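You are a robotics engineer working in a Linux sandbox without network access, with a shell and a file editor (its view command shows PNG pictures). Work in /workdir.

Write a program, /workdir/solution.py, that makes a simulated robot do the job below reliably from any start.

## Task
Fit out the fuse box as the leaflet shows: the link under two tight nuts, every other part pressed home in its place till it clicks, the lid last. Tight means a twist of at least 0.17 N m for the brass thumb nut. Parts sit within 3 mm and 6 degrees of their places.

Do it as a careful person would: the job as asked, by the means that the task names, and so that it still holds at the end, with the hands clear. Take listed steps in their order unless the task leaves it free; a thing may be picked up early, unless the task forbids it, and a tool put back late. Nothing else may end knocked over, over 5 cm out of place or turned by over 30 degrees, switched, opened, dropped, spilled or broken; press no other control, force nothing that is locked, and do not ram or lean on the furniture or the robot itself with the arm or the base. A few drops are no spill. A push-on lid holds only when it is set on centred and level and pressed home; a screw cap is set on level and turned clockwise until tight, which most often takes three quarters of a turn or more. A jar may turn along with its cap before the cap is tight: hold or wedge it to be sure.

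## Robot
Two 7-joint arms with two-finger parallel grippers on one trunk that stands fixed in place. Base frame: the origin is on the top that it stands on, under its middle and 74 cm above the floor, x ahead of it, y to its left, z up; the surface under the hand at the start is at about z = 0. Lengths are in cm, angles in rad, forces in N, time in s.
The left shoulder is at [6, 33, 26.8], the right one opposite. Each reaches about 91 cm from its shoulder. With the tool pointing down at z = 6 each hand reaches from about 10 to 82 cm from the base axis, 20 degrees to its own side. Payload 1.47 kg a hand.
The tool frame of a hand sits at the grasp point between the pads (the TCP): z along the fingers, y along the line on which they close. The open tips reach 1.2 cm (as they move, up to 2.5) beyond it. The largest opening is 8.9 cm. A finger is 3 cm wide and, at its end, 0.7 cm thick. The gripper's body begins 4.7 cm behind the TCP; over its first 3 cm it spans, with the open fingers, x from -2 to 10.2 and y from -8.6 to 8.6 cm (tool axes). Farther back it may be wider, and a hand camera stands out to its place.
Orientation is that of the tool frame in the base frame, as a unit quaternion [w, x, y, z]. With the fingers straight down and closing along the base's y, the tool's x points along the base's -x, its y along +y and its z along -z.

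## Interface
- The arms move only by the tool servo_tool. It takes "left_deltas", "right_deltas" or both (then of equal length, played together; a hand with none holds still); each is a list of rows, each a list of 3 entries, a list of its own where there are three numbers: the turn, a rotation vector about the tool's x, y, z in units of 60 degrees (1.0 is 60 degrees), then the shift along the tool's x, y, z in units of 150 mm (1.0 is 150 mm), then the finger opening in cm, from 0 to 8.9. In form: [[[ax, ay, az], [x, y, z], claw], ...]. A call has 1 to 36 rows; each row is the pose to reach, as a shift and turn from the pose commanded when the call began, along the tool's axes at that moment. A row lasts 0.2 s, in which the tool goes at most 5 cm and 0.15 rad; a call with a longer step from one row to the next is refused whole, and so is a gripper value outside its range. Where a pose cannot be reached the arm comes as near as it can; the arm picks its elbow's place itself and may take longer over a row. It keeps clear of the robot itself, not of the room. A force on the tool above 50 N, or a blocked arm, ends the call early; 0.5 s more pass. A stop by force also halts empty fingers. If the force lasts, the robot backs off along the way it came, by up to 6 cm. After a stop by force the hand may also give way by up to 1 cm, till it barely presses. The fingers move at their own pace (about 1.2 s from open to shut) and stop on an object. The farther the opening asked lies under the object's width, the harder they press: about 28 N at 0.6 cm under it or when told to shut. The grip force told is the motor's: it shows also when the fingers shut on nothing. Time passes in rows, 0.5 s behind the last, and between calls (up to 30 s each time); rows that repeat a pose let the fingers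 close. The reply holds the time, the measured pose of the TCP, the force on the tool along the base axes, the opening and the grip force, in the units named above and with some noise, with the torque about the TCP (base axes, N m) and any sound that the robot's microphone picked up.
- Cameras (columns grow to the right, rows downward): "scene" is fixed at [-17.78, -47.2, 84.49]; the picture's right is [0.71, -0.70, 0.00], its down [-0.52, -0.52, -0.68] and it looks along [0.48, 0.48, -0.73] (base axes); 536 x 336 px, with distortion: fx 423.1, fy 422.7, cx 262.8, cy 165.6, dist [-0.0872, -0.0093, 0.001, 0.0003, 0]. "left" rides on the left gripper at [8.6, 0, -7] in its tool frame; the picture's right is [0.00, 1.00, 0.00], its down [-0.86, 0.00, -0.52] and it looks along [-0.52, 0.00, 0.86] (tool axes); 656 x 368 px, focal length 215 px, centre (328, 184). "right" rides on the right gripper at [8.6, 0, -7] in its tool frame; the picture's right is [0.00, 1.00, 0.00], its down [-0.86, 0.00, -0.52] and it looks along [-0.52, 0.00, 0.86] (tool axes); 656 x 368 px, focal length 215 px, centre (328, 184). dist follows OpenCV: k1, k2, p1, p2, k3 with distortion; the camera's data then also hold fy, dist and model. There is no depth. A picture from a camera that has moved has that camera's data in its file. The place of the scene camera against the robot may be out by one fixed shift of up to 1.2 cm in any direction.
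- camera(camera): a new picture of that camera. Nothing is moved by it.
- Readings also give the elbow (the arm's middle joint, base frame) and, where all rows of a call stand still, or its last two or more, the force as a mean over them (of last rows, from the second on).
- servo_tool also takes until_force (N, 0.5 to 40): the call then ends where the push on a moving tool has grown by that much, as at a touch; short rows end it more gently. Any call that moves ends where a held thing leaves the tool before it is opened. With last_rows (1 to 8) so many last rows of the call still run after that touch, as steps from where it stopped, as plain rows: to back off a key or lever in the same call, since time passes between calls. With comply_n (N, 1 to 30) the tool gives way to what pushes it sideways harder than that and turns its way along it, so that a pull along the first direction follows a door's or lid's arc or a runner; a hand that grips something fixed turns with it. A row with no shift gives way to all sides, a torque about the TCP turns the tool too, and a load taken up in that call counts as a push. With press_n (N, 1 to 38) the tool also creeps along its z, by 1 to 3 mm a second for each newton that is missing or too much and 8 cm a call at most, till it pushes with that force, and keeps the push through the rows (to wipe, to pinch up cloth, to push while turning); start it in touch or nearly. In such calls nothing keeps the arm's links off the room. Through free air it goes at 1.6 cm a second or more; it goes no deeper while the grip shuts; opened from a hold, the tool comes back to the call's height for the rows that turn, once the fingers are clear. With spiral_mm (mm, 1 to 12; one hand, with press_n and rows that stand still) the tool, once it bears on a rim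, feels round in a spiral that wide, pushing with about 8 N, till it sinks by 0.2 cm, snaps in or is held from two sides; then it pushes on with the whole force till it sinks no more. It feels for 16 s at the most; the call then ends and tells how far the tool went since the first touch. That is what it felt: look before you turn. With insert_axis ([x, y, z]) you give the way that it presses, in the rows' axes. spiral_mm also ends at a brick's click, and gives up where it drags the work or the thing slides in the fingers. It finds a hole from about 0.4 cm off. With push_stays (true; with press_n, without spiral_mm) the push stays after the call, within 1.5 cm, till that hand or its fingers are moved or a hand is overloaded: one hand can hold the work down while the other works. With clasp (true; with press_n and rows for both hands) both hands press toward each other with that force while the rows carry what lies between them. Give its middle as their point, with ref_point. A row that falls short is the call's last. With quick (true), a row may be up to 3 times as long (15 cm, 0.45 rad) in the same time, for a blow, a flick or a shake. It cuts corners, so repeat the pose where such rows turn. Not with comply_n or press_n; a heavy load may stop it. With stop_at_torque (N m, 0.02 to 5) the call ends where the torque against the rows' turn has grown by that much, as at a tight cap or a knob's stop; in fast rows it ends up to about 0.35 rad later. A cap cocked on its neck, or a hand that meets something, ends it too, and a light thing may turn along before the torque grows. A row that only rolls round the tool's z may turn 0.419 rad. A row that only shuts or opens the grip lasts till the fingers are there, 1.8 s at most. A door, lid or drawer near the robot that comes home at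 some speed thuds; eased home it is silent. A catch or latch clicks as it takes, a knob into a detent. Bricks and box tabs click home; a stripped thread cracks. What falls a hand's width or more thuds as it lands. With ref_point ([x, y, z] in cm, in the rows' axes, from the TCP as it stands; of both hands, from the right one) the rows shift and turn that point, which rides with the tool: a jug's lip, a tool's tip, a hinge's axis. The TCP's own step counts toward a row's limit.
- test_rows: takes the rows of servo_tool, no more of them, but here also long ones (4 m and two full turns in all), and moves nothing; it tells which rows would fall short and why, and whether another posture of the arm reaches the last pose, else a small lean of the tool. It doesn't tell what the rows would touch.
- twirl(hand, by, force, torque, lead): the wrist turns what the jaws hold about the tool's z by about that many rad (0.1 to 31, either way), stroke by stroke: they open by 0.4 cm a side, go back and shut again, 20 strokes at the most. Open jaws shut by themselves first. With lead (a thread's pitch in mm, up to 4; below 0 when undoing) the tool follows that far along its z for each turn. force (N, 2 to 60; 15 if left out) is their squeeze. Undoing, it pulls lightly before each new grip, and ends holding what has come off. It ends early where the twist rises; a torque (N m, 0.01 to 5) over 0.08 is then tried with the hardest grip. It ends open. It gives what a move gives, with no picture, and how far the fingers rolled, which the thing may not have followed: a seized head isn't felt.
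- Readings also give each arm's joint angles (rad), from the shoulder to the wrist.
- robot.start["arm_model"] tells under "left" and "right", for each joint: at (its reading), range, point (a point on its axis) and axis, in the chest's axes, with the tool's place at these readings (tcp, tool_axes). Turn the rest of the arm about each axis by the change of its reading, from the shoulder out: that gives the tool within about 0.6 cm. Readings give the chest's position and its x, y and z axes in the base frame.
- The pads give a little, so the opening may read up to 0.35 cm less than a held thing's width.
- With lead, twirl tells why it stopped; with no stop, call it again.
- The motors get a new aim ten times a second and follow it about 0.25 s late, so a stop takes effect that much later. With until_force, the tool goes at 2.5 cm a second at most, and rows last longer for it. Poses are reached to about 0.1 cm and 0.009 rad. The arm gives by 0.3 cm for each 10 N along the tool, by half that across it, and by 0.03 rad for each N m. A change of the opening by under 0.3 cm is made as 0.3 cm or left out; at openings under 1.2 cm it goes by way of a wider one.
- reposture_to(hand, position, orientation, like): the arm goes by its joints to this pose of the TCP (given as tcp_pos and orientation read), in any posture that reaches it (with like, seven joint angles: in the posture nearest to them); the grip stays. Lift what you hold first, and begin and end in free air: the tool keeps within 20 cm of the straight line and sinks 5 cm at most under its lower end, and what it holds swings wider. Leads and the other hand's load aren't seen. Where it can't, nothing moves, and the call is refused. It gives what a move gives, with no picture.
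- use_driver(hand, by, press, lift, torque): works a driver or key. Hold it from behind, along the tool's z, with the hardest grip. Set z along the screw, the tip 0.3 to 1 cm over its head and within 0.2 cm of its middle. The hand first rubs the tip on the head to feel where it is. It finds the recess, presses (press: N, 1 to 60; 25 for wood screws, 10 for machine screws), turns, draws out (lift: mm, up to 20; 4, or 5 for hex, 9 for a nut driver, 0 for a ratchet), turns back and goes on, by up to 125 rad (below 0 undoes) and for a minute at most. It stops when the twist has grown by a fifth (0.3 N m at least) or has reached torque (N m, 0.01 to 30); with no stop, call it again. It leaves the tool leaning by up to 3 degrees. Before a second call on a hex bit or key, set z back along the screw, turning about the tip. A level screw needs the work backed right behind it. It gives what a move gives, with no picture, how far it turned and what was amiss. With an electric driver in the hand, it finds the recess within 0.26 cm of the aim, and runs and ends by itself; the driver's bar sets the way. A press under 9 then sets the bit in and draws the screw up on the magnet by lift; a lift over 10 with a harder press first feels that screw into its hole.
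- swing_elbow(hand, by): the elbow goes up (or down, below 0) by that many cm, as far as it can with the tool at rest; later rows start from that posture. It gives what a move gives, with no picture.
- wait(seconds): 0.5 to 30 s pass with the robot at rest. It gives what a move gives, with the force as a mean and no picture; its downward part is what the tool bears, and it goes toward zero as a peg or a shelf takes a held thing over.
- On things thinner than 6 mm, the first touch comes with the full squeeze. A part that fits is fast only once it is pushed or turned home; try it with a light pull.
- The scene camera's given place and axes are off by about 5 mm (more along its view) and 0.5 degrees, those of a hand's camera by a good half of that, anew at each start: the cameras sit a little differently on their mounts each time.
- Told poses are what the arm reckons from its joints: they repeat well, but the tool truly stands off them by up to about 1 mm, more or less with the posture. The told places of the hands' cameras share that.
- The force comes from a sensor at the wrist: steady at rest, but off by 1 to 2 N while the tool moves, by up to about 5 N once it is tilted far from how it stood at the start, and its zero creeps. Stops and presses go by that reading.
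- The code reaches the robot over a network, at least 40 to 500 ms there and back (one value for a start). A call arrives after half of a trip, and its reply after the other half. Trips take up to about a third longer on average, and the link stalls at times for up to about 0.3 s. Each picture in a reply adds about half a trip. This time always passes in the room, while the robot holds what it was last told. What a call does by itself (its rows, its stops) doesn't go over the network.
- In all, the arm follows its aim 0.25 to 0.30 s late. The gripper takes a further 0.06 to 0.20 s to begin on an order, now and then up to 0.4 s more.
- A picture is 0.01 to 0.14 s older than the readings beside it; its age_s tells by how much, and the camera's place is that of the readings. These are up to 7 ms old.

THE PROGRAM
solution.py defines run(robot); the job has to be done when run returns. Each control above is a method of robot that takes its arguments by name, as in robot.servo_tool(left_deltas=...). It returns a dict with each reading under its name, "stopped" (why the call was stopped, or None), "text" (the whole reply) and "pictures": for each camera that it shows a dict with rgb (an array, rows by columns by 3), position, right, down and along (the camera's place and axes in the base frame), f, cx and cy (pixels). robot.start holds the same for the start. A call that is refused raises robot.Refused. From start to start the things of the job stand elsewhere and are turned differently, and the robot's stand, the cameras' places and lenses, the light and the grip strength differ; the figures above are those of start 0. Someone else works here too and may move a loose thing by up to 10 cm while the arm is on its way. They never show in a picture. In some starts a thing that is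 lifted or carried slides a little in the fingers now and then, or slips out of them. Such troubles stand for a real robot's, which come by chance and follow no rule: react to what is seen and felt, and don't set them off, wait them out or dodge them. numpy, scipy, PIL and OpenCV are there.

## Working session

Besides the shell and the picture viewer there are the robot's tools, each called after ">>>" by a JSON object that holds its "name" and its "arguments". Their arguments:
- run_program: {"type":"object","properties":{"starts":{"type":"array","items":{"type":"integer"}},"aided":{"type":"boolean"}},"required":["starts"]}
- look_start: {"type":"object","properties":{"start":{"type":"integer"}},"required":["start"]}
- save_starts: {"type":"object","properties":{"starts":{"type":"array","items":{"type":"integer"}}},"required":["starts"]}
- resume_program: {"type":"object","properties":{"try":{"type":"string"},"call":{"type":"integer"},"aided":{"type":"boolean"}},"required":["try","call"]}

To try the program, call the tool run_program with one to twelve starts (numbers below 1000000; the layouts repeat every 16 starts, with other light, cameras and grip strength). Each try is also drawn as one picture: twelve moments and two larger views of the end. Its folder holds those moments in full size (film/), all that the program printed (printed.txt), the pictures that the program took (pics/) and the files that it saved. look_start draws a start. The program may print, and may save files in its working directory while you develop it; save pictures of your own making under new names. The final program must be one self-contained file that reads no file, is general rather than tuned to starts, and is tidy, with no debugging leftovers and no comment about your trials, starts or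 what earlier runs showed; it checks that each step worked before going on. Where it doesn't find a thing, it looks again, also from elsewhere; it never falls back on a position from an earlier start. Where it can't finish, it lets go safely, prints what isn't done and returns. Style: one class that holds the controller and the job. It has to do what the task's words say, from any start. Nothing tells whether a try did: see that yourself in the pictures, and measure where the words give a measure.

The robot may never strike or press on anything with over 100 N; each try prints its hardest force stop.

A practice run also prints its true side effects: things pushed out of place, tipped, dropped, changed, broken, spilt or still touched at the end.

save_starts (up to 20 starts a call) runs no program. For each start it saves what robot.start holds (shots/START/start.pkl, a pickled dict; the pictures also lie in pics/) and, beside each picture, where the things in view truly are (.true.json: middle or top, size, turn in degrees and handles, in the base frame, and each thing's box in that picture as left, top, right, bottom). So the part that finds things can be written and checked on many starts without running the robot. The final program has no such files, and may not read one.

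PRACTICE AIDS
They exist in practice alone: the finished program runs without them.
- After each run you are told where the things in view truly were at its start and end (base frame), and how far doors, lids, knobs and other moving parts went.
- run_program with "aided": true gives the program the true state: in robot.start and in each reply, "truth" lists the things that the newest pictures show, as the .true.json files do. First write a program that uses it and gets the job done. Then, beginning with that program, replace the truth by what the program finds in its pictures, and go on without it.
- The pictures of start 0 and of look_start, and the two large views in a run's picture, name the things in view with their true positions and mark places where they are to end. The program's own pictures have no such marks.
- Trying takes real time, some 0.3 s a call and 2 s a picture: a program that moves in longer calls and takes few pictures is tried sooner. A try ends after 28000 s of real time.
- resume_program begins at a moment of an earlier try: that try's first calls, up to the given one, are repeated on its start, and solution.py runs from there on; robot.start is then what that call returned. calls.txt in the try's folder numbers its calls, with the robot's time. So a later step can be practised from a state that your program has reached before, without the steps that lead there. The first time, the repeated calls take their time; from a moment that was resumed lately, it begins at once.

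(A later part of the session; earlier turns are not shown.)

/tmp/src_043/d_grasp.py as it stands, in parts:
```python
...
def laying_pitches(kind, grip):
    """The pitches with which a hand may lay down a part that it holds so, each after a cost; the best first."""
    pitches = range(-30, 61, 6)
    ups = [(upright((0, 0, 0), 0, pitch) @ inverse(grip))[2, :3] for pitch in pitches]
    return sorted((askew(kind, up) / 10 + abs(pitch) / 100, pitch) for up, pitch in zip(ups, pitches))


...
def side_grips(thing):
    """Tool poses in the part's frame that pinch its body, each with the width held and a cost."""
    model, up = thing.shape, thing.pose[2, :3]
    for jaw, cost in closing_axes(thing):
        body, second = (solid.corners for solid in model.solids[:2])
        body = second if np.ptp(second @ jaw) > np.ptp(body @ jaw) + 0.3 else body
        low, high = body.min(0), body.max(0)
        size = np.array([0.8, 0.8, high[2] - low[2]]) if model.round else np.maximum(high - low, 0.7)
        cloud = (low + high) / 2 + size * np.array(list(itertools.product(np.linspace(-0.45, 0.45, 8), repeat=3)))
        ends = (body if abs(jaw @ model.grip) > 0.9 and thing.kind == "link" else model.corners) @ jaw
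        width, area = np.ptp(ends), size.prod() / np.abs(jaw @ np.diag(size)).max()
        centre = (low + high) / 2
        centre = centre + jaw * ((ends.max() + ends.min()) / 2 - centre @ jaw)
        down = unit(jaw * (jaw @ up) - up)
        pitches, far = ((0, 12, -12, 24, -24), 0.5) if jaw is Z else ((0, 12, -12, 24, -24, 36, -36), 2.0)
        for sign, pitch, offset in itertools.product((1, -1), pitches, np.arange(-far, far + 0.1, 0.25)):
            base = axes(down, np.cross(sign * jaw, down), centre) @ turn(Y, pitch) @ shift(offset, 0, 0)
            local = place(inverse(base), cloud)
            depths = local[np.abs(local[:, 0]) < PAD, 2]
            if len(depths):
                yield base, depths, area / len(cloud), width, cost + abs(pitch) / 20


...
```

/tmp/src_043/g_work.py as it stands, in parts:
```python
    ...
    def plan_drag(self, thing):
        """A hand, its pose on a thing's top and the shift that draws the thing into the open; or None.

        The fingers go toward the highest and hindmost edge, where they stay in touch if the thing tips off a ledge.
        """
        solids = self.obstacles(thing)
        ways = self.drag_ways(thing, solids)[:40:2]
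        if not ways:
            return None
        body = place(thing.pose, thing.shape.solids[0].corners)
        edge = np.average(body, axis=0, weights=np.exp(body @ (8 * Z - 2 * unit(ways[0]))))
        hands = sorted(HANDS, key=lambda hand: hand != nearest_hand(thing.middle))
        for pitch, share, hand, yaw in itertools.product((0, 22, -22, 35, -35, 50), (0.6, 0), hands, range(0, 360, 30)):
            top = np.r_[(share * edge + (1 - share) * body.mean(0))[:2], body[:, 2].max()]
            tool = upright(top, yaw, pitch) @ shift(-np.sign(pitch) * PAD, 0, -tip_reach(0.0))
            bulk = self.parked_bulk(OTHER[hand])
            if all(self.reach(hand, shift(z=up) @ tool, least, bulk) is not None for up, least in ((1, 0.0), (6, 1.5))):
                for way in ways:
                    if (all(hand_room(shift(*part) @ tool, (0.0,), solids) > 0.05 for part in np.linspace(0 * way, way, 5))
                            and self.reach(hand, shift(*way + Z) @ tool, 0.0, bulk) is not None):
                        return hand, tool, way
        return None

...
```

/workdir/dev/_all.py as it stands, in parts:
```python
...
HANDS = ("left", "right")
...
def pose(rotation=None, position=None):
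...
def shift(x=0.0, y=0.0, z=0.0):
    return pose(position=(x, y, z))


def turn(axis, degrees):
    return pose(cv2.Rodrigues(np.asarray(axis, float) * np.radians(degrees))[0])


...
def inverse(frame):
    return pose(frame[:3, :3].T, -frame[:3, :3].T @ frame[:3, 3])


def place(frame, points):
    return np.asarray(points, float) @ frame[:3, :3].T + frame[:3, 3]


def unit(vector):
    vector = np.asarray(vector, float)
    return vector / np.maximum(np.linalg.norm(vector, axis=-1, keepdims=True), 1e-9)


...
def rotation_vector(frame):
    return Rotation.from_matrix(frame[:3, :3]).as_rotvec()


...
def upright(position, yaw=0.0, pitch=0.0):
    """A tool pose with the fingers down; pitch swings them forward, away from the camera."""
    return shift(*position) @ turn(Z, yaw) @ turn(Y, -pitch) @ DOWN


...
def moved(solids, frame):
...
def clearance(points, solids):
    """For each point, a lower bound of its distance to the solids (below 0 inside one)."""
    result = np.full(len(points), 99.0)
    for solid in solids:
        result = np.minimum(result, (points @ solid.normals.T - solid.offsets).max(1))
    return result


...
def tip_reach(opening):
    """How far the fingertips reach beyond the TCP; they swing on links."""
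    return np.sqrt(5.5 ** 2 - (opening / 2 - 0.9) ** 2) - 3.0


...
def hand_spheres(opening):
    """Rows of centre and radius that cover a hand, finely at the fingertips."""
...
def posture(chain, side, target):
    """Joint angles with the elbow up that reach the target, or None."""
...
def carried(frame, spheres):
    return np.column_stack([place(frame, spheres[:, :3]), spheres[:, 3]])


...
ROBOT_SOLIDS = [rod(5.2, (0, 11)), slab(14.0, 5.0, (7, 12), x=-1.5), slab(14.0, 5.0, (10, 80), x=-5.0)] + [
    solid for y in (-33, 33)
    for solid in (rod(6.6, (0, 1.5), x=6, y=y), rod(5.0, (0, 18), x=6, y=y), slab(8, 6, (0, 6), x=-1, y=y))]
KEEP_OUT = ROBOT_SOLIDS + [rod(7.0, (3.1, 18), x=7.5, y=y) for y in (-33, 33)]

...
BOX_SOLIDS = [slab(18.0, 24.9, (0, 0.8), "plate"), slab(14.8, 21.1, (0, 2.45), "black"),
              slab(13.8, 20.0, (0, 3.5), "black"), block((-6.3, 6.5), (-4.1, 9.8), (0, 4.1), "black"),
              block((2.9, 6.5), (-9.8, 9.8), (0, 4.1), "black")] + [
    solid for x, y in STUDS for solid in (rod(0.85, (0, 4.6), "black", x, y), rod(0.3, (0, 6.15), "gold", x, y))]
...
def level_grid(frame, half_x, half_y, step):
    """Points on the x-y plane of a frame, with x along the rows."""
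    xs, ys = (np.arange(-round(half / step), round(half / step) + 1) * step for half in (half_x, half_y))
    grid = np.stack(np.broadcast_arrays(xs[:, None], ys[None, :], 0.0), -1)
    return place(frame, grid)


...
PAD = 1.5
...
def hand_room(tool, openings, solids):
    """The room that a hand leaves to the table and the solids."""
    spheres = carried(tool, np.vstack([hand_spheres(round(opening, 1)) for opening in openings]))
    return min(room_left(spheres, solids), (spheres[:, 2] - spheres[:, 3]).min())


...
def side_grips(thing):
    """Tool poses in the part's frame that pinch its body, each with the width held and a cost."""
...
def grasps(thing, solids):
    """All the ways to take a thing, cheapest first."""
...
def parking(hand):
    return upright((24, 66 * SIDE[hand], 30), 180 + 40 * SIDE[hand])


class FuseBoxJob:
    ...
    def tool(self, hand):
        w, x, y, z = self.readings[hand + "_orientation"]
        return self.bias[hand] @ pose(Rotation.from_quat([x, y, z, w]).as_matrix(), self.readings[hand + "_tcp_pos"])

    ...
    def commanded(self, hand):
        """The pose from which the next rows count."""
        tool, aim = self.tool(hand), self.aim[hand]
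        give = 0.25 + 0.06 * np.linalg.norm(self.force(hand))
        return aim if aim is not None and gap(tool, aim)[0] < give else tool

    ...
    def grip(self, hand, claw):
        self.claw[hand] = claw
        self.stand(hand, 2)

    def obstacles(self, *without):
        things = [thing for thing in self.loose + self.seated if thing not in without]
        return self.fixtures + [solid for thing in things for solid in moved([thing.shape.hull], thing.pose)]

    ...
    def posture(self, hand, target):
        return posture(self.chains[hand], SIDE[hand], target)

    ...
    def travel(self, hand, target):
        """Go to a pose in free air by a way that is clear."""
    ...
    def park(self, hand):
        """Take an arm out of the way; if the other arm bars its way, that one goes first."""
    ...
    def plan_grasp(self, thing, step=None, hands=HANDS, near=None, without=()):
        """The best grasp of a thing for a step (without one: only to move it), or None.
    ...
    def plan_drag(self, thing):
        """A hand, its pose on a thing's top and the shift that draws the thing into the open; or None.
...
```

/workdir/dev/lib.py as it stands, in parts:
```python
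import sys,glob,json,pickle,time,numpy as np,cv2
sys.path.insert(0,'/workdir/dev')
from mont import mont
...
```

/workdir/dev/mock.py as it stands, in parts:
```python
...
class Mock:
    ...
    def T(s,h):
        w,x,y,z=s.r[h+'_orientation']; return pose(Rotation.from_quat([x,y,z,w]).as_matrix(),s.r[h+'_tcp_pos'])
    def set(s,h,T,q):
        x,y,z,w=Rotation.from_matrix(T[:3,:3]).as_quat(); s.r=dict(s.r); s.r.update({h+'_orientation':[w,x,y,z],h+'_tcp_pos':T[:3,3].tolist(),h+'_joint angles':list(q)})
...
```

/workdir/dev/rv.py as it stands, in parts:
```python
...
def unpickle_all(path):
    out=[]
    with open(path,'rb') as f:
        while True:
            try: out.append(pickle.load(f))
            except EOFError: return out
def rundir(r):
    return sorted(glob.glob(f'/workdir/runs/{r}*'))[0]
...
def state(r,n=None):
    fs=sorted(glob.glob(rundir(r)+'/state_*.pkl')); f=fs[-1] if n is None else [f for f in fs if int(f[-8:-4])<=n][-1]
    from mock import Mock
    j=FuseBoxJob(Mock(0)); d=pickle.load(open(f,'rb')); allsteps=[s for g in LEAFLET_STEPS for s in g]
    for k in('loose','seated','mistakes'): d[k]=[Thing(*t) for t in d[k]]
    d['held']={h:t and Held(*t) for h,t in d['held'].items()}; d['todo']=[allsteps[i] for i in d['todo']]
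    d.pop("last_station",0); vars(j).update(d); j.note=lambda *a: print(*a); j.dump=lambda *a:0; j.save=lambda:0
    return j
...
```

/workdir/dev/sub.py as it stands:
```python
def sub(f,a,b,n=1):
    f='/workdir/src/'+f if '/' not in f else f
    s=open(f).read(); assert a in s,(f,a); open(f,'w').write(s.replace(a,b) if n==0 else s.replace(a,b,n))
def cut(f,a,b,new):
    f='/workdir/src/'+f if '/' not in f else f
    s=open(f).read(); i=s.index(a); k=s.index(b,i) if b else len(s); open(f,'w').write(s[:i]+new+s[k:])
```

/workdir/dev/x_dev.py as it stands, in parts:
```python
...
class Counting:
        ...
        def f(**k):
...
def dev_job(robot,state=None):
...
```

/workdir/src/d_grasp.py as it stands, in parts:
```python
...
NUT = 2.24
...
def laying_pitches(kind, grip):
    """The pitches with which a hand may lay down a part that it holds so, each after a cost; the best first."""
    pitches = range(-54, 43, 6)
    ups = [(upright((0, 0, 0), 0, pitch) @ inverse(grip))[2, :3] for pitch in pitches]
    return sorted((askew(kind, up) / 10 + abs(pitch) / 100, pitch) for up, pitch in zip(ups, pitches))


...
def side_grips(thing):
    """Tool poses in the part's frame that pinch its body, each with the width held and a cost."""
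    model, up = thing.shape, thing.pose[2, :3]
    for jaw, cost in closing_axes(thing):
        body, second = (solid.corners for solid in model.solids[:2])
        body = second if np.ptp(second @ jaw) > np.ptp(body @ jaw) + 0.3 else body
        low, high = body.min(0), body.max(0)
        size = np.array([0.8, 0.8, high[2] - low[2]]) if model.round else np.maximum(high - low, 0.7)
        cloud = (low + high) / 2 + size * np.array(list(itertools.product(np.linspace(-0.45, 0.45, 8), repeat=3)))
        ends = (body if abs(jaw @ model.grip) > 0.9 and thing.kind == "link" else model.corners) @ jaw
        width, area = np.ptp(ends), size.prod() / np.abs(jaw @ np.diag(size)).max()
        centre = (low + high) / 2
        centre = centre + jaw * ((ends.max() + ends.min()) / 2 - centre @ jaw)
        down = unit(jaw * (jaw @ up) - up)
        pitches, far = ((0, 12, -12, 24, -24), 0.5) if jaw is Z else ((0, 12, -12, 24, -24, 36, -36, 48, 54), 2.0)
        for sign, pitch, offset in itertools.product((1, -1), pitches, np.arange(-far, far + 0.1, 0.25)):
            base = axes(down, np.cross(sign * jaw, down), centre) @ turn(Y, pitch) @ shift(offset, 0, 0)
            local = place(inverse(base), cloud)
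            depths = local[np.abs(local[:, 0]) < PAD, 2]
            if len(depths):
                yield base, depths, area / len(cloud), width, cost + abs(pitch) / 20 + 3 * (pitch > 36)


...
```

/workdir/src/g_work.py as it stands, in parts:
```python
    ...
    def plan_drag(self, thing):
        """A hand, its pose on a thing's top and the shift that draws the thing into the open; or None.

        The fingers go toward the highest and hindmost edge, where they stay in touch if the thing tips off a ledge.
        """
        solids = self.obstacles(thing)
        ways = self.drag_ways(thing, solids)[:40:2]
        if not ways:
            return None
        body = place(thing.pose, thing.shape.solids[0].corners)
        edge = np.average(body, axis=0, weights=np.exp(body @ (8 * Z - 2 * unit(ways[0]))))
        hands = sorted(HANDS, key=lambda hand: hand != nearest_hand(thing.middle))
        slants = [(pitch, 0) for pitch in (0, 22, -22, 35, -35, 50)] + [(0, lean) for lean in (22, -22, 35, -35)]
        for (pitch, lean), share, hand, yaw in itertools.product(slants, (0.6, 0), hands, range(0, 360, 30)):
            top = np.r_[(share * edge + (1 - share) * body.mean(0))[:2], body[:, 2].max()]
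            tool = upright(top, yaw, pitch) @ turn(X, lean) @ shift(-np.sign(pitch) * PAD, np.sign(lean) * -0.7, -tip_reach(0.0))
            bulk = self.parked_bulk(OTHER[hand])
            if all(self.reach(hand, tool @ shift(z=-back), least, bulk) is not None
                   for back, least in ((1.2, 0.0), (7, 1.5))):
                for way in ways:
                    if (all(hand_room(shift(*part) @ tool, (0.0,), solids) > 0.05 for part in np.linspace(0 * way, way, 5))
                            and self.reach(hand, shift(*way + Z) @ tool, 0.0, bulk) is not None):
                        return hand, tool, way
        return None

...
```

```bash
cd /workdir; cat > /tmp/c4.py <<'E'
from rv import *
from mock import *
np.set_printoptions(precision=2,suppress=True,linewidth=200)
j=state('044_start99',171)
for h in HANDS: j.robot.set(h,parking(h),j.posture(h,parking(h)))
j.readings=j.robot.r
t=[t for t in j.loose if t.kind=='nut'][0]
so=j.obstacles(t)
out=unit((t.middle-(7.5,33,0))*(1,1,0))
for base,depths,piece,width,cost in side_grips(t):
    B=t.pose@base
    if cost>4 and -unit(B[:3,2]*(1,1,0))@out>0.97:
        tips=place(B,[(x,y,0) for x in(-PAD,PAD) for y in(-width/2-1.3,width/2+1.3)])
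        depth=min(depths.max()+0.5,(tips[:,2].min()-0.12)/-B[2,2]); T=B@shift(z=depth-tip_reach(width))
        if piece*(depths<depth).sum()>0.4:
          sp=carried(T,hand_spheres(round(width+1.2,1))); d=clearance(sp[:,:3],KEEP_OUT)-sp[:,3]; k=d.argmin()
          print(round(cost,1),T[:3,2],'area',round(piece*(depths<depth).sum(),2),'depth',round(depth,2),'things',round(hand_room(T,(width,width+1.2),so),2),'keep',d[k].round(2),hand_spheres(round(width+1.2,1))[k],sp[k,:3])
E
./py /tmp/c4.py | head -40
```

```text
5.4 [-0.69  0.29 -0.67] area 0.69 depth 0.13 things 0.12 keep -0.67 [ 9.2  0.  -8.   2.4] [15.35 29.28 15.09]
5.4 [-0.69  0.29 -0.67] area 0.95 depth 0.41 things 0.12 keep -1.04 [ 9.2  0.  -8.   2.4] [15.01 29.42 15.09]
5.4 [-0.69  0.29 -0.67] area 0.99 depth 0.69 things 0.12 keep -1.4 [ 9.2  0.  -8.   2.4] [14.66 29.57 15.09]
5.4 [-0.69  0.29 -0.67] area 0.81 depth 0.96 things 0.12 keep -1.77 [ 9.2  0.  -8.   2.4] [14.32 29.71 15.09]
5.4 [-0.69  0.29 -0.67] area 0.52 depth 1.11 things 0.21 keep -2.04 [ 9.2  0.  -8.   2.4] [14.06 29.81 15.18]
5.7 [-0.75  0.31 -0.59] area 0.57 depth 0.04 things -0.7 keep 0.26 [ 1.5  -1.7   1.99  0.  ] [12.84 28.48  2.84]
5.7 [-0.75  0.31 -0.59] area 0.94 depth 0.38 things -0.31 keep -0.01 [1.5  1.7  1.54 0.  ] [14.09 31.64  3.11]
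5.7 [-0.75  0.31 -0.59] area 0.99 depth 0.72 things -0.11 keep -0.08 [1.5  1.7  0.94 0.  ] [14.15 31.62  3.46]
5.7 [-0.75  0.31 -0.59] area 0.79 depth 1.07 things -0.02 keep -0.4 [ 9.2  0.  -8.   2.4] [15.6  29.17 14.95]
5.7 [-0.75  0.31 -0.59] area 0.52 depth 1.02 things 0.12 keep -0.59 [1.5  1.7  0.94 0.  ] [13.65 31.83  3.69]
5.4 [-0.59  0.45 -0.67] area 0.84 depth 0.13 things 0.12 keep -0.65 [ 9.2  0.  -8.   2.4] [15.19 29.01 15.09]
5.4 [-0.59  0.45 -0.67] area 1.17 depth 0.41 things 0.12 keep -1.02 [ 9.2  0.  -8.   2.4] [14.9  29.23 15.09]
5.4 [-0.59  0.45 -0.67] area 1.21 depth 0.69 things 0.12 keep -1.4 [ 9.2  0.  -8.   2.4] [14.6  29.46 15.09]
5.4 [-0.59  0.45 -0.67] area 0.99 depth 0.96 things 0.12 keep -1.77 [ 9.2  0.  -8.   2.4] [14.3  29.69 15.09]
5.4 [-0.59  0.45 -0.67] area 0.63 depth 1.12 things 0.2 keep -2.05 [ 9.2  0.  -8.   2.4] [14.08 29.86 15.18]
5.7 [-0.64  0.49 -0.59] area 0.7 depth 0.04 things 0.12 keep -0.01 [ 1.5  -2.05  1.54  0.  ] [12.64 28.38  3.11]
5.7 [-0.64  0.49 -0.59] area 1.16 depth 0.38 things 0.12 keep -0.01 [ 1.5  -1.7   1.54  0.  ] [12.51 28.92  3.11]
5.7 [-0.64  0.49 -0.59] area 1.22 depth 0.72 things 0.12 keep -0.36 [ 1.5  -1.7   0.94  0.  ] [12.56 28.88  3.46]
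5.7 [-0.64  0.49 -0.59] area 0.98 depth 1.07 things 0.12 keep -0.38 [ 9.2  0.  -8.   2.4] [15.41 28.84 14.95]
5.7 [-0.64  0.49 -0.59] area 0.63 depth 1.12 things 0.29 keep -0.57 [ 9.2  0.  -8.   2.4] [15.26 28.96 15.12]
```

```bash
cd /workdir; cat > /tmp/e1.py <<'E'
import sys; sys.path.insert(0,'/workdir/dev')
from sub import *
sub('d_grasp.py','pitches = range(-54, 43, 6)','pitches = range(-30, 61, 6)')
sub('d_grasp.py','((0, 12, -12, 24, -24, 36, -36, 48, 54), 2.0)','((0, 12, -12, 24, -24, 36, -36), 2.0)')
sub('d_grasp.py','width, cost + abs(pitch) / 20 + 3 * (pitch > 36)','width, cost + abs(pitch) / 20')
E
python3 /tmp/e1.py; ./mk; cat > /tmp/c4.py <<'E'
from rv import *
from mock import *
np.set_printoptions(precision=2,suppress=True,linewidth=200)
j=state('044_start99',171)
t=[t for t in j.loose if t.kind=='nut'][0]
so=j.obstacles(t); m=t.middle*(1,1,0)
# best grip area for each yaw/pitch with all margins >= 0.1
g=level_grid(np.eye(4),1.1,1.1,0.05).reshape(-1,3); 
for pitch in (0,12,18,24,30,36,42):
  row=[]
  for yaw in range(130,215,7):
    best=0
    for dx in np.arange(-4,0.1,0.1):
      for dz in (0.12,0.35,0.6):
        T=upright((0,0,0),yaw,pitch)@shift(-PAD if pitch else -PAD,0,-tip_reach(NUT))
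        T=shift(*m+dz*Z)@shift(*turn(Z,yaw)[:3,0]*(dx+1))@T
        # line contact on the nut's side: x=0, z 0.39..1.51
        pts=place(inverse(T),[(m[0],m[1],z) for z in np.linspace(.39,1.51,12)])
        cover=min(((np.abs(pts[:,0])<PAD-0.3)&(pts[:,2]<tip_reach(NUT)-0.3)).mean()*1.12,9)
        if cover>best and hand_room(T,(NUT,NUT+0.6),so+KEEP_OUT)>0.09: best=cover
    row.append(best)
  print(pitch,np.array(row))
print(list(range(130,215,7)))
E
./py /tmp/c4.py; grep -h "grasp nut\|SETBACK\|closed" runs/028_start51/log.txt | sed -n 3,16p | cut -c1-150
```

```text
2276 solution.py
0 [0 0 0 0 0 0 0 0 0 0 0 0 0]
12 [0 0 0 0 0 0 0 0 0 0 0 0 0]
18 [0 0 0 0 0 0 0 0 0 0 0 0 0]
24 [0 0 0 0 0 0 0 0 0 0 0 0 0]
30 [0.09 0.28 0.28 0.   0.   0.28 0.19 0.19 0.   0.   0.   0.   0.  ]
36 [0.   0.   0.   0.   0.   0.19 0.09 0.   0.   0.   0.   0.   0.  ]
42 [0 0 0 0 0 0 0 0 0 0 0 0 0]
[130, 137, 144, 151, 158, 165, 172, 179, 186, 193, 200, 207, 214]
[97 t240] closed 2.28 [0.3 0.  0.1] 27.90
[173 t513] grasp nut left move 9.02 3.42 [14.78 29.67  3.02] [-0.58  0.08 -0.81]
[176 t524] SETBACK the left hand falls short of its place
[182 t542] grasp nut left move 9.64 3.44 [14.64 29.33  3.02] [-0.41  0.42 -0.81]
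[185 t552] SETBACK the left hand falls short of its place
[190 t569] grasp nut left move 10.57 3.42 [15.05 30.    3.02] [-0.56 -0.18 -0.81]
[192 t580] SETBACK the left hand falls short of its place
[199 t601] grasp nut left move 11.93 3.44 [14.4  29.19  3.02] [-0.16  0.57 -0.81]
[201 t612] SETBACK the left hand falls short of its place
[207 t637] grasp nut right move 11.68 3.42 [15.07 29.22  3.02] [-0.47  0.35 -0.81]
[210 t647] SETBACK the right hand falls short of its place
[216 t667] grasp nut right move 13.03 3.42 [15.11 29.85  3.02] [-0.59 -0.06 -0.81]
[218 t676] SETBACK the right hand falls short of its place
[225 t699] grasp nut left move 11.12 3.42 [14.81 29.79  3.02] [-0.59 -0.02 -0.81]
```

```bash
cd /workdir; cat > /tmp/c1.py <<'E'
from rv import *
from mock import *
np.set_printoptions(precision=2,suppress=True,linewidth=220)
def T(r,h):
    w,x,y,z=r[h+'_orientation']; return pose(Rotation.from_quat([x,y,z,w]).as_matrix(),r[h+'_tcp_pos'])
for run,a,b in (('028_start51',170,380),('031_start67',198,206),('044_start99',452,460)):
  C=unpickle_all(rundir(run)+'/calls.pkl')
  for n,c,k,r,aim,bias in C[a:b]:
    if c=='servo_tool' and 'until_force' in k:
        h='left' if 'left_deltas' in k else 'right'; P=T(r,h); op=round(r[h+'_gripper_width'],1)
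        S=hand_spheres(op); sp=carried(P,S); d=clearance(sp[:,:3],KEEP_OUT)-sp[:,3]; i=d.argmin(); d2=clearance(sp[:,:3],ROBOT_SOLIDS)-sp[:,3]
        if d[i]<1.2: print(n,h[0],P[:3,3],P[:3,2],'keep %.2f real %.2f'%(d[i],d2.min()),S[i],r['text'][:0],[l for l in r['text'].split('\n') if 'short' in l or 'near' in l][:1])
E
./py /tmp/c1.py | cut -c1-330
```

```text
175 l [16.64 29.45  5.78] [-0.58  0.08 -0.81] keep 0.01 real 2.68 [-1.5  -2.4   2.44  0.  ]  []
176 l [16.69 29.44  5.81] [-0.58  0.08 -0.81] keep 0.06 real 2.73 [-1.5  -2.4   2.44  0.  ]  ["left hand out of reach, approached as far as the arm can: row 1 (row 1: the arm would meet the robot's body; short by 0.4 cm and 0.0 rad)"]
184 l [15.97 28.    5.86] [-0.41  0.42 -0.81] keep -0.12 real 2.67 [-1.5   2.4   2.44  0.  ]  []
185 l [16.   28.01  5.75] [-0.41  0.42 -0.81] keep -0.10 real 2.56 [-1.5   2.4   2.44  0.  ]  ["left hand out of reach, approached as far as the arm can: row 1 (row 1: the arm would meet the robot's body; short by 0.4 cm and 0.0 rad)"]
192 l [17.6  30.89  6.82] [-0.56 -0.18 -0.81] keep -0.03 real 3.25 [-1.5  -2.4   2.44  0.  ]  ["left hand out of reach, approached as far as the arm can: row 2 (row 2: the arm would meet the robot's body; short by 1.5 cm and 0.0 rad)"]
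201 l [15.26 26.06  7.58] [-0.16  0.57 -0.81] keep -0.05 real 3.08 [-1.5   2.4   2.44  0.  ]  ["left hand out of reach, approached as far as the arm can: row 1 (row 1: the arm would meet the robot's body; short by 0.5 cm and 0.0 rad)"]
209 r [16.61 28.02  5.61] [-0.47  0.35 -0.81] keep 0.71 real 2.75 [-1.5   2.4   2.44  0.  ]  []
210 r [16.1  28.46  4.63] [-0.47  0.35 -0.81] keep 0.04 real 2.03 [-1.5   2.4   2.44  0.  ]  ["right hand out of reach, approached as far as the arm can: row 4 (row 4: the arm would meet the robot's body; short by 0.6 cm and 0.0 rad)"]
218 r [17.31 29.92  6.03] [-0.59 -0.05 -0.81] keep 0.13 real 2.85 [-1.5  -2.4   2.44  0.  ]  ["right hand out of reach, approached as far as the arm can: row 2 (row 2: the arm would meet the robot's body; short by 0.5 cm and 0.0 rad)"]
227 l [17.06 29.93  6.28] [-0.59 -0.02 -0.81] keep -0.03 real 3.01 [-1.5  -2.4   2.44  0.  ]  ["left hand out of reach, approached as far as the arm can: row 2 (row 2: the arm would meet the robot's body; short by 0.8 cm and 0.0 rad)"]
235 l [16.18 28.45  5.66] [-0.49  0.33 -0.81] keep 0.23 real 2.68 [-1.5   1.7   2.44  0.  ]  []
236 l [15.94 28.66  5.2 ] [-0.49  0.33 -0.81] keep -0.09 real 2.32 [-1.5   1.7   2.44  0.  ]  ["left hand out of reach, approached as far as the arm can: row 2 (row 2: the arm would meet the robot's body; short by 0.3 cm and 0.0 rad)"]
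245 l [15.64 26.84  6.38] [-0.26  0.53 -0.81] keep -0.16 real 2.87 [-1.5   2.4   2.44  0.  ]  ["left hand out of reach, approached as far as the arm can: row 2 (row 2: the arm would meet the robot's body; short by 1.0 cm and 0.0 rad)"]
254 l [17.48 30.61  6.56] [-0.57 -0.13 -0.81] keep -1.47 real 1.97 [ 9.2  0.  -8.   2.4]  ["left hand out of reach, approached as far as the arm can: row 2 (row 2: the arm would meet the robot's body; short by 1.2 cm and 0.0 rad)"]
263 r [17.14 29.24  5.62] [-0.58  0.1  -0.81] keep 0.61 real 2.87 [-1.5  -2.4   2.44  0.  ]  []
264 r [16.63 29.3   4.89] [-0.58  0.1  -0.81] keep 0.09 real 2.29 [-1.5  -2.4   2.44  0.  ]  ["right hand out of reach, approached as far as the arm can: row 3 (row 3: the arm would meet the robot's body; short by 0.5 cm and 0.0 rad)"]
275 l [15.36 26.31  7.72] [-0.19  0.56 -0.81] keep -0.80 real 2.04 [ 9.2  0.  -8.   2.4]  ["left hand out of reach, approached as far as the arm can: row 1 (row 1: the arm would meet the robot's body; short by 0.7 cm and 0.0 rad)"]
285 l [17.84 31.73  8.4 ] [-0.52 -0.27 -0.81] keep -0.11 real 2.41 [ 9.2  0.  -8.   2.4]  ["left hand out of reach, approached as far as the arm can: row 1 (row 1: the arm would meet the robot's body; short by 1.5 cm and 0.0 rad)"]
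291 r [16.23 27.65  5.62] [-0.41  0.43 -0.81] keep 0.25 real 2.68 [-1.5   2.4   2.44  0.  ]  []
292 r [16.01 27.93  5.1 ] [-0.41  0.43 -0.81] keep -0.08 real 2.22 [-1.5   2.4   2.44  0.  ]  ["right hand out of reach, approached as far as the arm can: row 3 (row 3: the arm would meet the robot's body; short by 0.7 cm and 0.0 rad)"]
307 l [16.49 29.29  5.61] [-0.57  0.13 -0.81] keep 0.06 real 2.72 [-1.5  -1.7   2.44  0.  ]  []
308 l [16.5  29.27  5.63] [-0.57  0.13 -0.81] keep 0.07 real 2.74 [-1.5  -1.7   2.44  0.  ]  ["left hand out of reach, approached as far as the arm can: row 1 (row 1: the arm would meet the robot's body; short by 0.4 cm and 0.0 rad)"]
317 r [16.44 29.01  5.64] [-0.56  0.16 -0.81] keep 0.19 real 2.75 [-1.5  -1.7   2.44  0.  ]  []
318 r [16.37 29.13  5.44] [-0.56  0.16 -0.81] keep 0.10 real 2.55 [-1.5  -1.7   2.44  0.  ]  ["right hand out of reach, approached as far as the arm can: row 2 (row 2: the arm would meet the robot's body; short by 0.7 cm and 0.0 rad)"]
330 l [16.43 28.18  5.65] [-0.48  0.34 -0.81] keep -1.93 real 1.37 [ 9.2  0.  -8.   2.4]  []
331 l [16.04 28.48  4.96] [-0.48  0.34 -0.81] keep -2.42 real 0.93 [ 9.2  0.  -8.   2.4]  ["left hand out of reach, approached as far as the arm can: row 3 (row 3: the arm would meet the robot's body; short by 0.6 cm and 0.0 rad)"]
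344 r [16.16 27.69  5.53] [-0.4   0.43 -0.81] keep 0.17 real 2.60 [-1.5   2.4   2.44  0.  ]  []
345 r [16.03 27.88  5.26] [-0.4   0.43 -0.81] keep -0.04 real 2.36 [-1.5   2.4   2.44  0.  ]  ["right hand out of reach, approached as far as the arm can: row 2 (row 2: the arm would meet the robot's body; short by 0.4 cm and 0.0 rad)"]
355 l [17.96 32.4   8.23] [-0.48 -0.34 -0.81] keep -0.05 real 3.38 [-1.5  -2.4   2.44  0.  ]  ["left hand out of reach, approached as far as the arm can: row 1 (row 1: the arm would meet the robot's body; short by 1.3 cm and 0.0 rad)"]
367 l [17.37 30.18  6.69] [-0.58 -0.07 -0.81] keep 0.09 real 3.22 [-1.5  -2.4   2.44  0.  ]  ["left hand out of reach, approached as far as the arm can: row 2 (row 2: the arm would meet the robot's body; short by 1.3 cm and 0.0 rad)"]
202 l [17.76 29.32  5.61] [-0.58  0.08 -0.81] keep 1.13 real 3.01 [-1.5  -2.4   2.44  0.  ]  []
203 l [15.97 29.62  3.07] [-0.58  0.08 -0.81] keep 0.20 real 1.18 [-1.5  -2.4   0.94  0.  ]  []
457 l [15.7  29.35  3.09] [-0.57  0.14 -0.81] keep 0.20 real 1.18 [-1.5  -1.7   0.94  0.  ]  []
```

```bash
cd /workdir; cat > dev/x_keep.py <<'E'


def run(robot):
    import re, pickle
    j=dev_job(robot); j.box=shift(35,13); j.fixtures=moved(BOX_SOLIDS,j.box)
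    h='left'; out=[]
    j.park('right')
    for claw in (2.9,0.0):
      j.grip(h,claw)
      for ang in (-22,):
        for pitch in (36,18,0):
            d=turn(Z,ang)[:3,0]
            j.travel(h,upright(np.array([6,33,16.])+20*d,180+ang,pitch))
            back=inverse(j.commanded(h))
            for z in (2.4,3.0,3.6,4.2,5,7):
                path=[upright(np.array([6,33,z])+r*d,180+ang,pitch) for r in (19,15,12,10,8,6)]
                rows=[[(rotation_vector(back@f)/np.radians(60)).tolist(),(place(back,f[:3,3])/15).tolist(),claw] for f in path]
                r=robot.test_rows(left_deltas=rows)
                print(claw,ang,pitch,z,r['text'][:700].replace('\n',' | '))
E
./mk dev/x_dev.py dev/x_keep.py
```

```text
2359 solution.py
```

>>> {"name": "run_program", "arguments": {"starts": [3], "aided": true}}

```text
start 3: the program ran to its end; ended at 21 s after 46 calls; force stops 0; side effects: none; picture: runs/045_start3/film.png
truly, at the start (base frame, cm): copper link middle [14.6, 21.2, 0.8], turned -102.0 degrees; brass thumb nut middle [32.6, 33.0, 0.8], turned 77.0 degrees; brass thumb nut middle [14.2, 29.7, 0.8], turned -92.0 degrees; brown relay middle [33.6, -1.7, 1.4], turned 65.0 degrees; white relay middle [48.6, 15.7, 1.4], turned -51.0 degrees; round flasher middle [53.3, -24.3, 1.4], turned -72.0 degrees; black relay middle [22.8, -13.9, 1.4], turned 65.0 degrees; purple relay middle [57.3, -14.4, 1.4], turned -102.0 degrees; red fuse middle [38.8, -17.7, 0.5], turned -20.0 degrees; yellow fuse middle [29.2, -29.5, 0.5], turned -60.0 degrees; green fuse middle [8.5, -10.8, 0.5], turned 94.0 degrees; blue fuse middle [18.6, 3.8, 0.5], turned 114.0 degrees; orange fuse middle [38.2, -27.9, 0.5], turned -82.0 degrees;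 green fuse middle [25.3, 6.7, 1.0], turned 180.0 degrees; orange fuse middle [10.9, 4.8, 0.5], turned -7.0 degrees; yellow fuse middle [21.6, 25.5, 0.5], turned -76.0 degrees
truly, at the end (base frame, cm): copper link middle [14.6, 21.2, 0.8], turned -102.0 degrees; brass thumb nut middle [32.6, 33.0, 0.8], turned 77.0 degrees; brass thumb nut middle [14.2, 29.7, 0.8], turned -92.0 degrees; brown relay middle [33.6, -1.7, 1.4], turned 65.0 degrees; white relay middle [48.6, 15.7, 1.4], turned -51.0 degrees; round flasher middle [53.3, -24.3, 1.4], turned -72.0 degrees; black relay middle [22.8, -13.9, 1.4], turned 65.0 degrees; purple relay middle [57.3, -14.4, 1.4], turned -102.0 degrees; red fuse middle [38.8, -17.7, 0.5], turned -20.0 degrees; yellow fuse middle [29.2, -29.5, 0.5], turned -60.0 degrees; green fuse middle [8.5, -10.8, 0.5], turned 94.0 degrees; blue fuse middle [18.6, 3.8, 0.5], turned 114.0 degrees; orange fuse middle [38.2, -27.9, 0.5], turned -82.0 degrees; green fuse middle [25.3, 6.7, 1.0], turned 180.0 degrees; orange fuse middle [10.9, 4.8, 0.5], turned -7.0 degrees; yellow fuse middle [21.6, 25.5, 0.5], turned -76.0 degrees
6 (row 4: the arm would meet the robot's body; short by 1.0 cm and 0.0 rad; no clear posture reaches the last pose from here)
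0.0 -22 36 7 left hand would fall short: row 4, 5, 6 (row 4: the arm would meet the robot's body; short by 1.0 cm and 0.0 rad; no clear posture reaches the last pose from here)
0.0 -22 18 2.4 left hand would fall short: row 5, 6 (row 5: the arm would meet the robot's body; short by 2.0 cm and 0.0 rad; no clear posture reaches the last pose from here)
0.0 -22 18 3.0 left hand would fall short: row 5, 6 (row 5: the arm would meet the robot's body; short by 1.9 cm and 0.0 rad; no clear posture reaches the last pose from here)
0.0 -22 18 3.6 left hand would fall short: row 5, 6 (row 5: the arm would meet the robot's body; short by 2.0 cm and 0.0 rad; no clear posture reaches the last pose from here)
0.0 -22 18 4.2 left hand would fall short: row 5, 6 (row 5: the arm would meet the robot's body; short by 2.3 cm and 0.0 rad; no clear posture reaches the last pose from here)
0.0 -22 18 5 left hand would fall short: row 4, 5, 6 (row 4: the arm would meet the robot's body; short by 0.5 cm and 0.0 rad; no clear posture reaches the last pose from here)
0.0 -22 18 7 left hand would fall short: row 4, 5, 6 (row 4: the arm would meet the robot's body; short by 0.6 cm and 0.0 rad; no clear posture reaches the last pose from here)
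0.0 -22 0 2.4 left hand would fall short: row 2, 3, 4, 5, 6 (row 2: joint 4 at its end (1 is at the shoulder); short by 2.9 cm and 0.0 rad; no clear posture reaches the last pose from here)
0.0 -22 0 3.0 left hand would fall short: row 2, 3, 4, 5, 6 (row 2: joint 4 at its end (1 is at the shoulder); short by 2.9 cm and 0.0 rad; no clear posture reaches the last pose from here)
0.0 -22 0 3.6 left hand would fall short: row 2, 3, 4, 5, 6 (row 2: joint 4 at its end (1 is at the shoulder); short by 2.5 cm and 0.0 rad; no clear posture reaches the last pose from here)
0.0 -22 0 4.2 left hand would fall short: row 2, 3, 4, 5, 6 (row 2: joint 4 at its end (1 is at the shoulder); short by 2.9 cm and 0.0 rad; no clear posture reaches the last pose from here)
0.0 -22 0 5 left hand would fall short: row 2, 3, 4, 5, 6 (row 2: joint 4 at its end (1 is at the shoulder); short by 2.5 cm and 0.0 rad; no clear posture reaches the last pose from here)
0.0 -22 0 7 left hand would fall short: row 2, 3, 4, 5, 6 (row 2: joint 2, 4 at its end (1 is at the shoulder); short by 1.0 cm and 0.0 rad; no clear posture reaches the last pose from here)
```

```bash
cd /workdir; cut -c1-420 runs/045_start3/printed.txt | head -40
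```

```text
2.9 -22 36 2.4 left hand would fall short: row 5, 6 (row 5: the arm would meet the robot's body; short by 1.5 cm and 0.0 rad; no clear posture reaches the last pose from here)
2.9 -22 36 3.0 left hand would fall short: row 5, 6 (row 5: the arm would meet the robot's body; short by 1.9 cm and 0.0 rad; no clear posture reaches the last pose from here)
2.9 -22 36 3.6 left hand would fall short: row 4, 5, 6 (row 4: the arm would meet the robot's body; short by 0.4 cm and 0.0 rad; no clear posture reaches the last pose from here)
2.9 -22 36 4.2 left hand would fall short: row 4, 5, 6 (row 4: the arm would meet the robot's body; short by 0.7 cm and 0.0 rad; no clear posture reaches the last pose from here)
2.9 -22 36 5 left hand would fall short: row 4, 5, 6 (row 4: the arm would meet the robot's body; short by 1.0 cm and 0.0 rad; no clear posture reaches the last pose from here)
2.9 -22 36 7 left hand would fall short: row 4, 5, 6 (row 4: the arm would meet the robot's body; short by 1.0 cm and 0.0 rad; no clear posture reaches the last pose from here)
2.9 -22 18 2.4 left hand would fall short: row 5, 6 (row 5: the arm would meet the robot's body; short by 2.0 cm and 0.0 rad; no clear posture reaches the last pose from here)
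2.9 -22 18 3.0 left hand would fall short: row 5, 6 (row 5: the arm would meet the robot's body; short by 1.9 cm and 0.0 rad; no clear posture reaches the last pose from here)
2.9 -22 18 3.6 left hand would fall short: row 5, 6 (row 5: the arm would meet the robot's body; short by 2.0 cm and 0.0 rad; no clear posture reaches the last pose from here)
2.9 -22 18 4.2 left hand would fall short: row 5, 6 (row 5: the arm would meet the robot's body; short by 2.1 cm and 0.0 rad; no clear posture reaches the last pose from here)
2.9 -22 18 5 left hand would fall short: row 4, 5, 6 (row 4: the arm would meet the robot's body; short by 0.4 cm and 0.0 rad; no clear posture reaches the last pose from here)
2.9 -22 18 7 left hand would fall short: row 4, 5, 6 (row 4: the arm would meet the robot's body; short by 0.5 cm and 0.0 rad; no clear posture reaches the last pose from here)
2.9 -22 0 2.4 left hand would fall short: row 2, 3, 4, 5, 6 (row 2: joint 4 at its end (1 is at the shoulder); short by 2.9 cm and 0.0 rad; no clear posture reaches the last pose from here)
2.9 -22 0 3.0 left hand would fall short: row 2, 3, 4, 5, 6 (row 2: joint 4 at its end (1 is at the shoulder); short by 2.9 cm and 0.0 rad; no clear posture reaches the last pose from here)
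2.9 -22 0 3.6 left hand would fall short: row 2, 3, 4, 5, 6 (row 2: joint 4 at its end (1 is at the shoulder); short by 2.5 cm and 0.0 rad; no clear posture reaches the last pose from here)
2.9 -22 0 4.2 left hand would fall short: row 2, 3, 4, 5, 6 (row 2: joint 4 at its end (1 is at the shoulder); short by 2.9 cm and 0.0 rad; no clear posture reaches the last pose from here)
2.9 -22 0 5 left hand would fall short: row 2, 3, 4, 5, 6 (row 2: joint 4 at its end (1 is at the shoulder); short by 2.5 cm and 0.0 rad; no clear posture reaches the last pose from here)
2.9 -22 0 7 left hand would fall short: row 2, 3, 4, 5, 6 (row 2: joint 2, 4 at its end (1 is at the shoulder); short by 1.0 cm and 0.0 rad; no clear posture reaches the last pose from here)
0.0 -22 36 2.4 left hand would fall short: row 5, 6 (row 5: the arm would meet the robot's body; short by 1.5 cm and 0.0 rad; no clear posture reaches the last pose from here)
0.0 -22 36 3.0 left hand would fall short: row 5, 6 (row 5: the arm would meet the robot's body; short by 2.0 cm and 0.0 rad; no clear posture reaches the last pose from here)
0.0 -22 36 3.6 left hand would fall short: row 4, 5, 6 (row 4: the arm would meet the robot's body; short by 0.4 cm and 0.0 rad; no clear posture reaches the last pose from here)
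0.0 -22 36 4.2 left hand would fall short: row 4, 5, 6 (row 4: the arm would meet the robot's body; short by 0.9 cm and 0.0 rad; no clear posture reaches the last pose from here)
0.0 -22 36 5 left hand would fall short: row 4, 5, 6 (row 4: the arm would meet the robot's body; short by 1.0 cm and 0.0 rad; no clear posture reaches the last pose from here)
0.0 -22 36 7 left hand would fall short: row 4, 5, 6 (row 4: the arm would meet the robot's body; short by 1.0 cm and 0.0 rad; no clear posture reaches the last pose from here)
0.0 -22 18 2.4 left hand would fall short: row 5, 6 (row 5: the arm would meet the robot's body; short by 2.0 cm and 0.0 rad; no clear posture reaches the last pose from here)
0.0 -22 18 3.0 left hand would fall short: row 5, 6 (row 5: the arm would meet the robot's body; short by 1.9 cm and 0.0 rad; no clear posture reaches the last pose from here)
0.0 -22 18 3.6 left hand would fall short: row 5, 6 (row 5: the arm would meet the robot's body; short by 2.0 cm and 0.0 rad; no clear posture reaches the last pose from here)
0.0 -22 18 4.2 left hand would fall short: row 5, 6 (row 5: the arm would meet the robot's body; short by 2.3 cm and 0.0 rad; no clear posture reaches the last pose from here)
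0.0 -22 18 5 left hand would fall short: row 4, 5, 6 (row 4: the arm would meet the robot's body; short by 0.5 cm and 0.0 rad; no clear posture reaches the last pose from here)
0.0 -22 18 7 left hand would fall short: row 4, 5, 6 (row 4: the arm would meet the robot's body; short by 0.6 cm and 0.0 rad; no clear posture reaches the last pose from here)
0.0 -22 0 2.4 left hand would fall short: row 2, 3, 4, 5, 6 (row 2: joint 4 at its end (1 is at the shoulder); short by 2.9 cm and 0.0 rad; no clear posture reaches the last pose from here)
0.0 -22 0 3.0 left hand would fall short: row 2, 3, 4, 5, 6 (row 2: joint 4 at its end (1 is at the shoulder); short by 2.9 cm and 0.0 rad; no clear posture reaches the last pose from here)
0.0 -22 0 3.6 left hand would fall short: row 2, 3, 4, 5, 6 (row 2: joint 4 at its end (1 is at the shoulder); short by 2.5 cm and 0.0 rad; no clear posture reaches the last pose from here)
0.0 -22 0 4.2 left hand would fall short: row 2, 3, 4, 5, 6 (row 2: joint 4 at its end (1 is at the shoulder); short by 2.9 cm and 0.0 rad; no clear posture reaches the last pose from here)
0.0 -22 0 5 left hand would fall short: row 2, 3, 4, 5, 6 (row 2: joint 4 at its end (1 is at the shoulder); short by 2.5 cm and 0.0 rad; no clear posture reaches the last pose from here)
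0.0 -22 0 7 left hand would fall short: row 2, 3, 4, 5, 6 (row 2: joint 2, 4 at its end (1 is at the shoulder); short by 1.0 cm and 0.0 rad; no clear posture reaches the last pose from here)
```

```bash
cd /workdir; sed -i 's/rod(7.0, (3.1, 18), x=7.5, y=y)/rod(7.0, (3.35, 18), x=7.5, y=y)/' src/*.py; ./mk; cat > /tmp/c3.py <<'E'
from rv import *
from mock import *
np.set_printoptions(precision=2,suppress=True,linewidth=200)
j=state('044_start99',171)
for h in HANDS: j.robot.set(h,parking(h),j.posture(h,parking(h)))
j.readings=j.robot.r
t=[t for t in j.loose if t.kind=='nut'][0]; P=t.pose.copy(); rng=np.random.default_rng(0)
for i in range(12):
    t.pose=shift(*rng.normal(0,0.08,2))@P@turn(Z,rng.uniform(0,360)); t0=time.time()
    G=grasps(t,j.obstacles(t)+KEEP_OUT)
    g=j.plan_grasp(t,j.todo[0]); t1=time.time(); d=None if g else j.plan_drag(t)
    print(t.middle,len(G),g and (g.hand,round(g.cost,1),g.tool[:3,2],g.tool[:3,3],np.hypot(g.tool[0,3]-6,g.tool[1,3]-33).round(2)),round(t1-t0,1),d and (d[0],d[1][:3,2],d[1][:3,0],d[2]),round(time.time()-t1,1))
E
./py /tmp/c3.py
```

```text
2276 solution.py
[14.24 29.73  0.76] 5 ('left', np.float64(14.4), array([-0.47,  0.36, -0.81]), array([15.19, 29.01,  3.02]), np.float64(10.02)) 1.1 None 0.0
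[14.24 29.7   0.76] 6 ('left', np.float64(14.4), array([-0.47,  0.35, -0.81]), array([15.2 , 29.  ,  3.02]), np.float64(10.04)) 1.2 None 0.0
[14.34 29.82  0.76] 5 ('left', np.float64(13.6), array([-0.46,  0.36, -0.81]), array([15.52, 28.89,  3.02]), np.float64(10.37)) 1.2 None 0.0
[14.13 29.7   0.76] 5 ('left', np.float64(13.8), array([-0.46,  0.37, -0.81]), array([15.31, 28.76,  3.02]), np.float64(10.23)) 1.1 None 0.0
[14.05 29.73  0.76] 5 ('left', np.float64(16.1), array([-0.57,  0.15, -0.81]), array([15.23, 29.4 ,  3.07]), np.float64(9.91)) 1.2 None 0.0
[14.17 29.7   0.76] 4 ('left', np.float64(14.0), array([-0.47,  0.36, -0.81]), array([15.37, 28.79,  3.02]), np.float64(10.27)) 1.2 None 0.0
[14.26 29.83  0.76] 6 ('left', np.float64(17.2), array([-0.39,  0.44, -0.81]), array([15.28, 28.71,  3.02]), np.float64(10.22)) 1.2 None 0.0
[14.34 29.69  0.76] 6 ('left', np.float64(14.6), array([-0.57,  0.16, -0.81]), array([15.23, 29.44,  3.07]), np.float64(9.89)) 1.2 None 0.0
[14.3  29.75  0.76] 6 ('left', np.float64(13.0), array([-0.47,  0.35, -0.81]), array([15.26, 29.04,  3.02]), np.float64(10.07)) 1.2 None 0.0
[14.16 29.71  0.76] 4 None 1.1 None 4.3
[14.15 29.73  0.76] 4 ('left', np.float64(14.8), array([-0.58,  0.11, -0.81]), array([15.63, 29.44,  3.02]), np.float64(10.27)) 1.2 None 0.0
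[14.27 29.76  0.76] 4 ('left', np.float64(14.9), array([-0.57,  0.14, -0.81]), array([15.43, 29.47,  3.02]), np.float64(10.07)) 1.2 None 0.0
```

```bash
cd /workdir; cat > /tmp/e1.py <<'E'
import sys; sys.path.insert(0,'/workdir/dev')
from sub import *
sub('g_work.py','''        slants = [(pitch, 0) for pitch in (0, 22, -22, 35, -35, 50)] + [(0, lean) for lean in (22, -22, 35, -35)]
        for (pitch, lean), share, hand, yaw in itertools.product(slants, (0.6, 0), hands, range(0, 360, 30)):
            top = np.r_[(share * edge + (1 - share) * body.mean(0))[:2], body[:, 2].max()]
            tool = upright(top, yaw, pitch) @ turn(X, lean) @ shift(-np.sign(pitch) * PAD, np.sign(lean) * -0.7, -tip_reach(0.0))
''','''        for pitch, share, hand, yaw in itertools.product((0, 22, -22, 35, -35, 50), (0.6, 0), hands, range(0, 360, 30)):
            top = np.r_[(share * edge + (1 - share) * body.mean(0))[:2], body[:, 2].max()]
            tool = upright(top, yaw, pitch) @ shift(-np.sign(pitch) * PAD, 0, -tip_reach(0.0))
''')
sub('d_grasp.py','((0, 12, -12, 24, -24, 36, -36), 2.0)','((0, 12, -12, 24, -24, 30, -30, 36, -36), 2.0)')
E
python3 /tmp/e1.py; ./mk; ./py /tmp/c3.py; (./py dev/stress.py 0 30 > /tmp/s1.txt 2>&1 &  ./py dev/stress.py 30 30 > /tmp/s2.txt 2>&1; wait); cat /tmp/s1.txt /tmp/s2.txt | grep -c " ok "; grep -h -v " ok .* 0 \[\]" /tmp/s1.txt /tmp/s2.txt | cut -c1-250
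```

```text
2275 solution.py
[14.24 29.73  0.76] 8 ('left', np.float64(14.4), array([-0.47,  0.36, -0.81]), array([15.19, 29.01,  3.02]), np.float64(10.02)) 1.5 None 0.0
[14.24 29.7   0.76] 10 ('left', np.float64(14.4), array([-0.47,  0.35, -0.81]), array([15.2 , 29.  ,  3.02]), np.float64(10.04)) 1.5 None 0.0
[14.34 29.82  0.76] 8 ('left', np.float64(13.6), array([-0.46,  0.36, -0.81]), array([15.52, 28.89,  3.02]), np.float64(10.37)) 1.9 None 0.0
[14.13 29.7   0.76] 8 ('left', np.float64(13.8), array([-0.46,  0.37, -0.81]), array([15.31, 28.76,  3.02]), np.float64(10.23)) 1.8 None 0.0
[14.05 29.73  0.76] 7 ('left', np.float64(16.1), array([-0.57,  0.15, -0.81]), array([15.23, 29.4 ,  3.07]), np.float64(9.91)) 2.0 None 0.0
[14.17 29.7   0.76] 6 ('left', np.float64(14.0), array([-0.47,  0.36, -0.81]), array([15.37, 28.79,  3.02]), np.float64(10.27)) 1.9 None 0.0
[14.26 29.83  0.76] 8 ('left', np.float64(17.2), array([-0.39,  0.44, -0.81]), array([15.28, 28.71,  3.02]), np.float64(10.22)) 1.9 None 0.0
[14.34 29.69  0.76] 10 ('left', np.float64(14.6), array([-0.57,  0.16, -0.81]), array([15.23, 29.44,  3.07]), np.float64(9.89)) 1.9 None 0.0
[14.3  29.75  0.76] 10 ('left', np.float64(13.0), array([-0.47,  0.35, -0.81]), array([15.26, 29.04,  3.02]), np.float64(10.07)) 2.0 None 0.0
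[14.16 29.71  0.76] 6 None 1.9 None 3.5
[14.15 29.73  0.76] 5 ('left', np.float64(14.8), array([-0.58,  0.11, -0.81]), array([15.63, 29.44,  3.02]), np.float64(10.27)) 1.9 None 0.0
[14.27 29.76  0.76] 6 ('left', np.float64(14.9), array([-0.57,  0.14, -0.81]), array([15.43, 29.47,  3.02]), np.float64(10.07)) 1.7 None 0.0
59
15 FAIL red fuse [ 62.  -49.    0.4] box [25.  8.] up [-0.  1.  0.]  4 ["the red fuse lies where it can't be got at"] 23
28 ok   red fuse [57.6 53.6  0.4] box [25.  8.] up [ 0.  1. -0.] grasp:move grasp:pass 1 ['there is no clear way for the left arm'] 5
```

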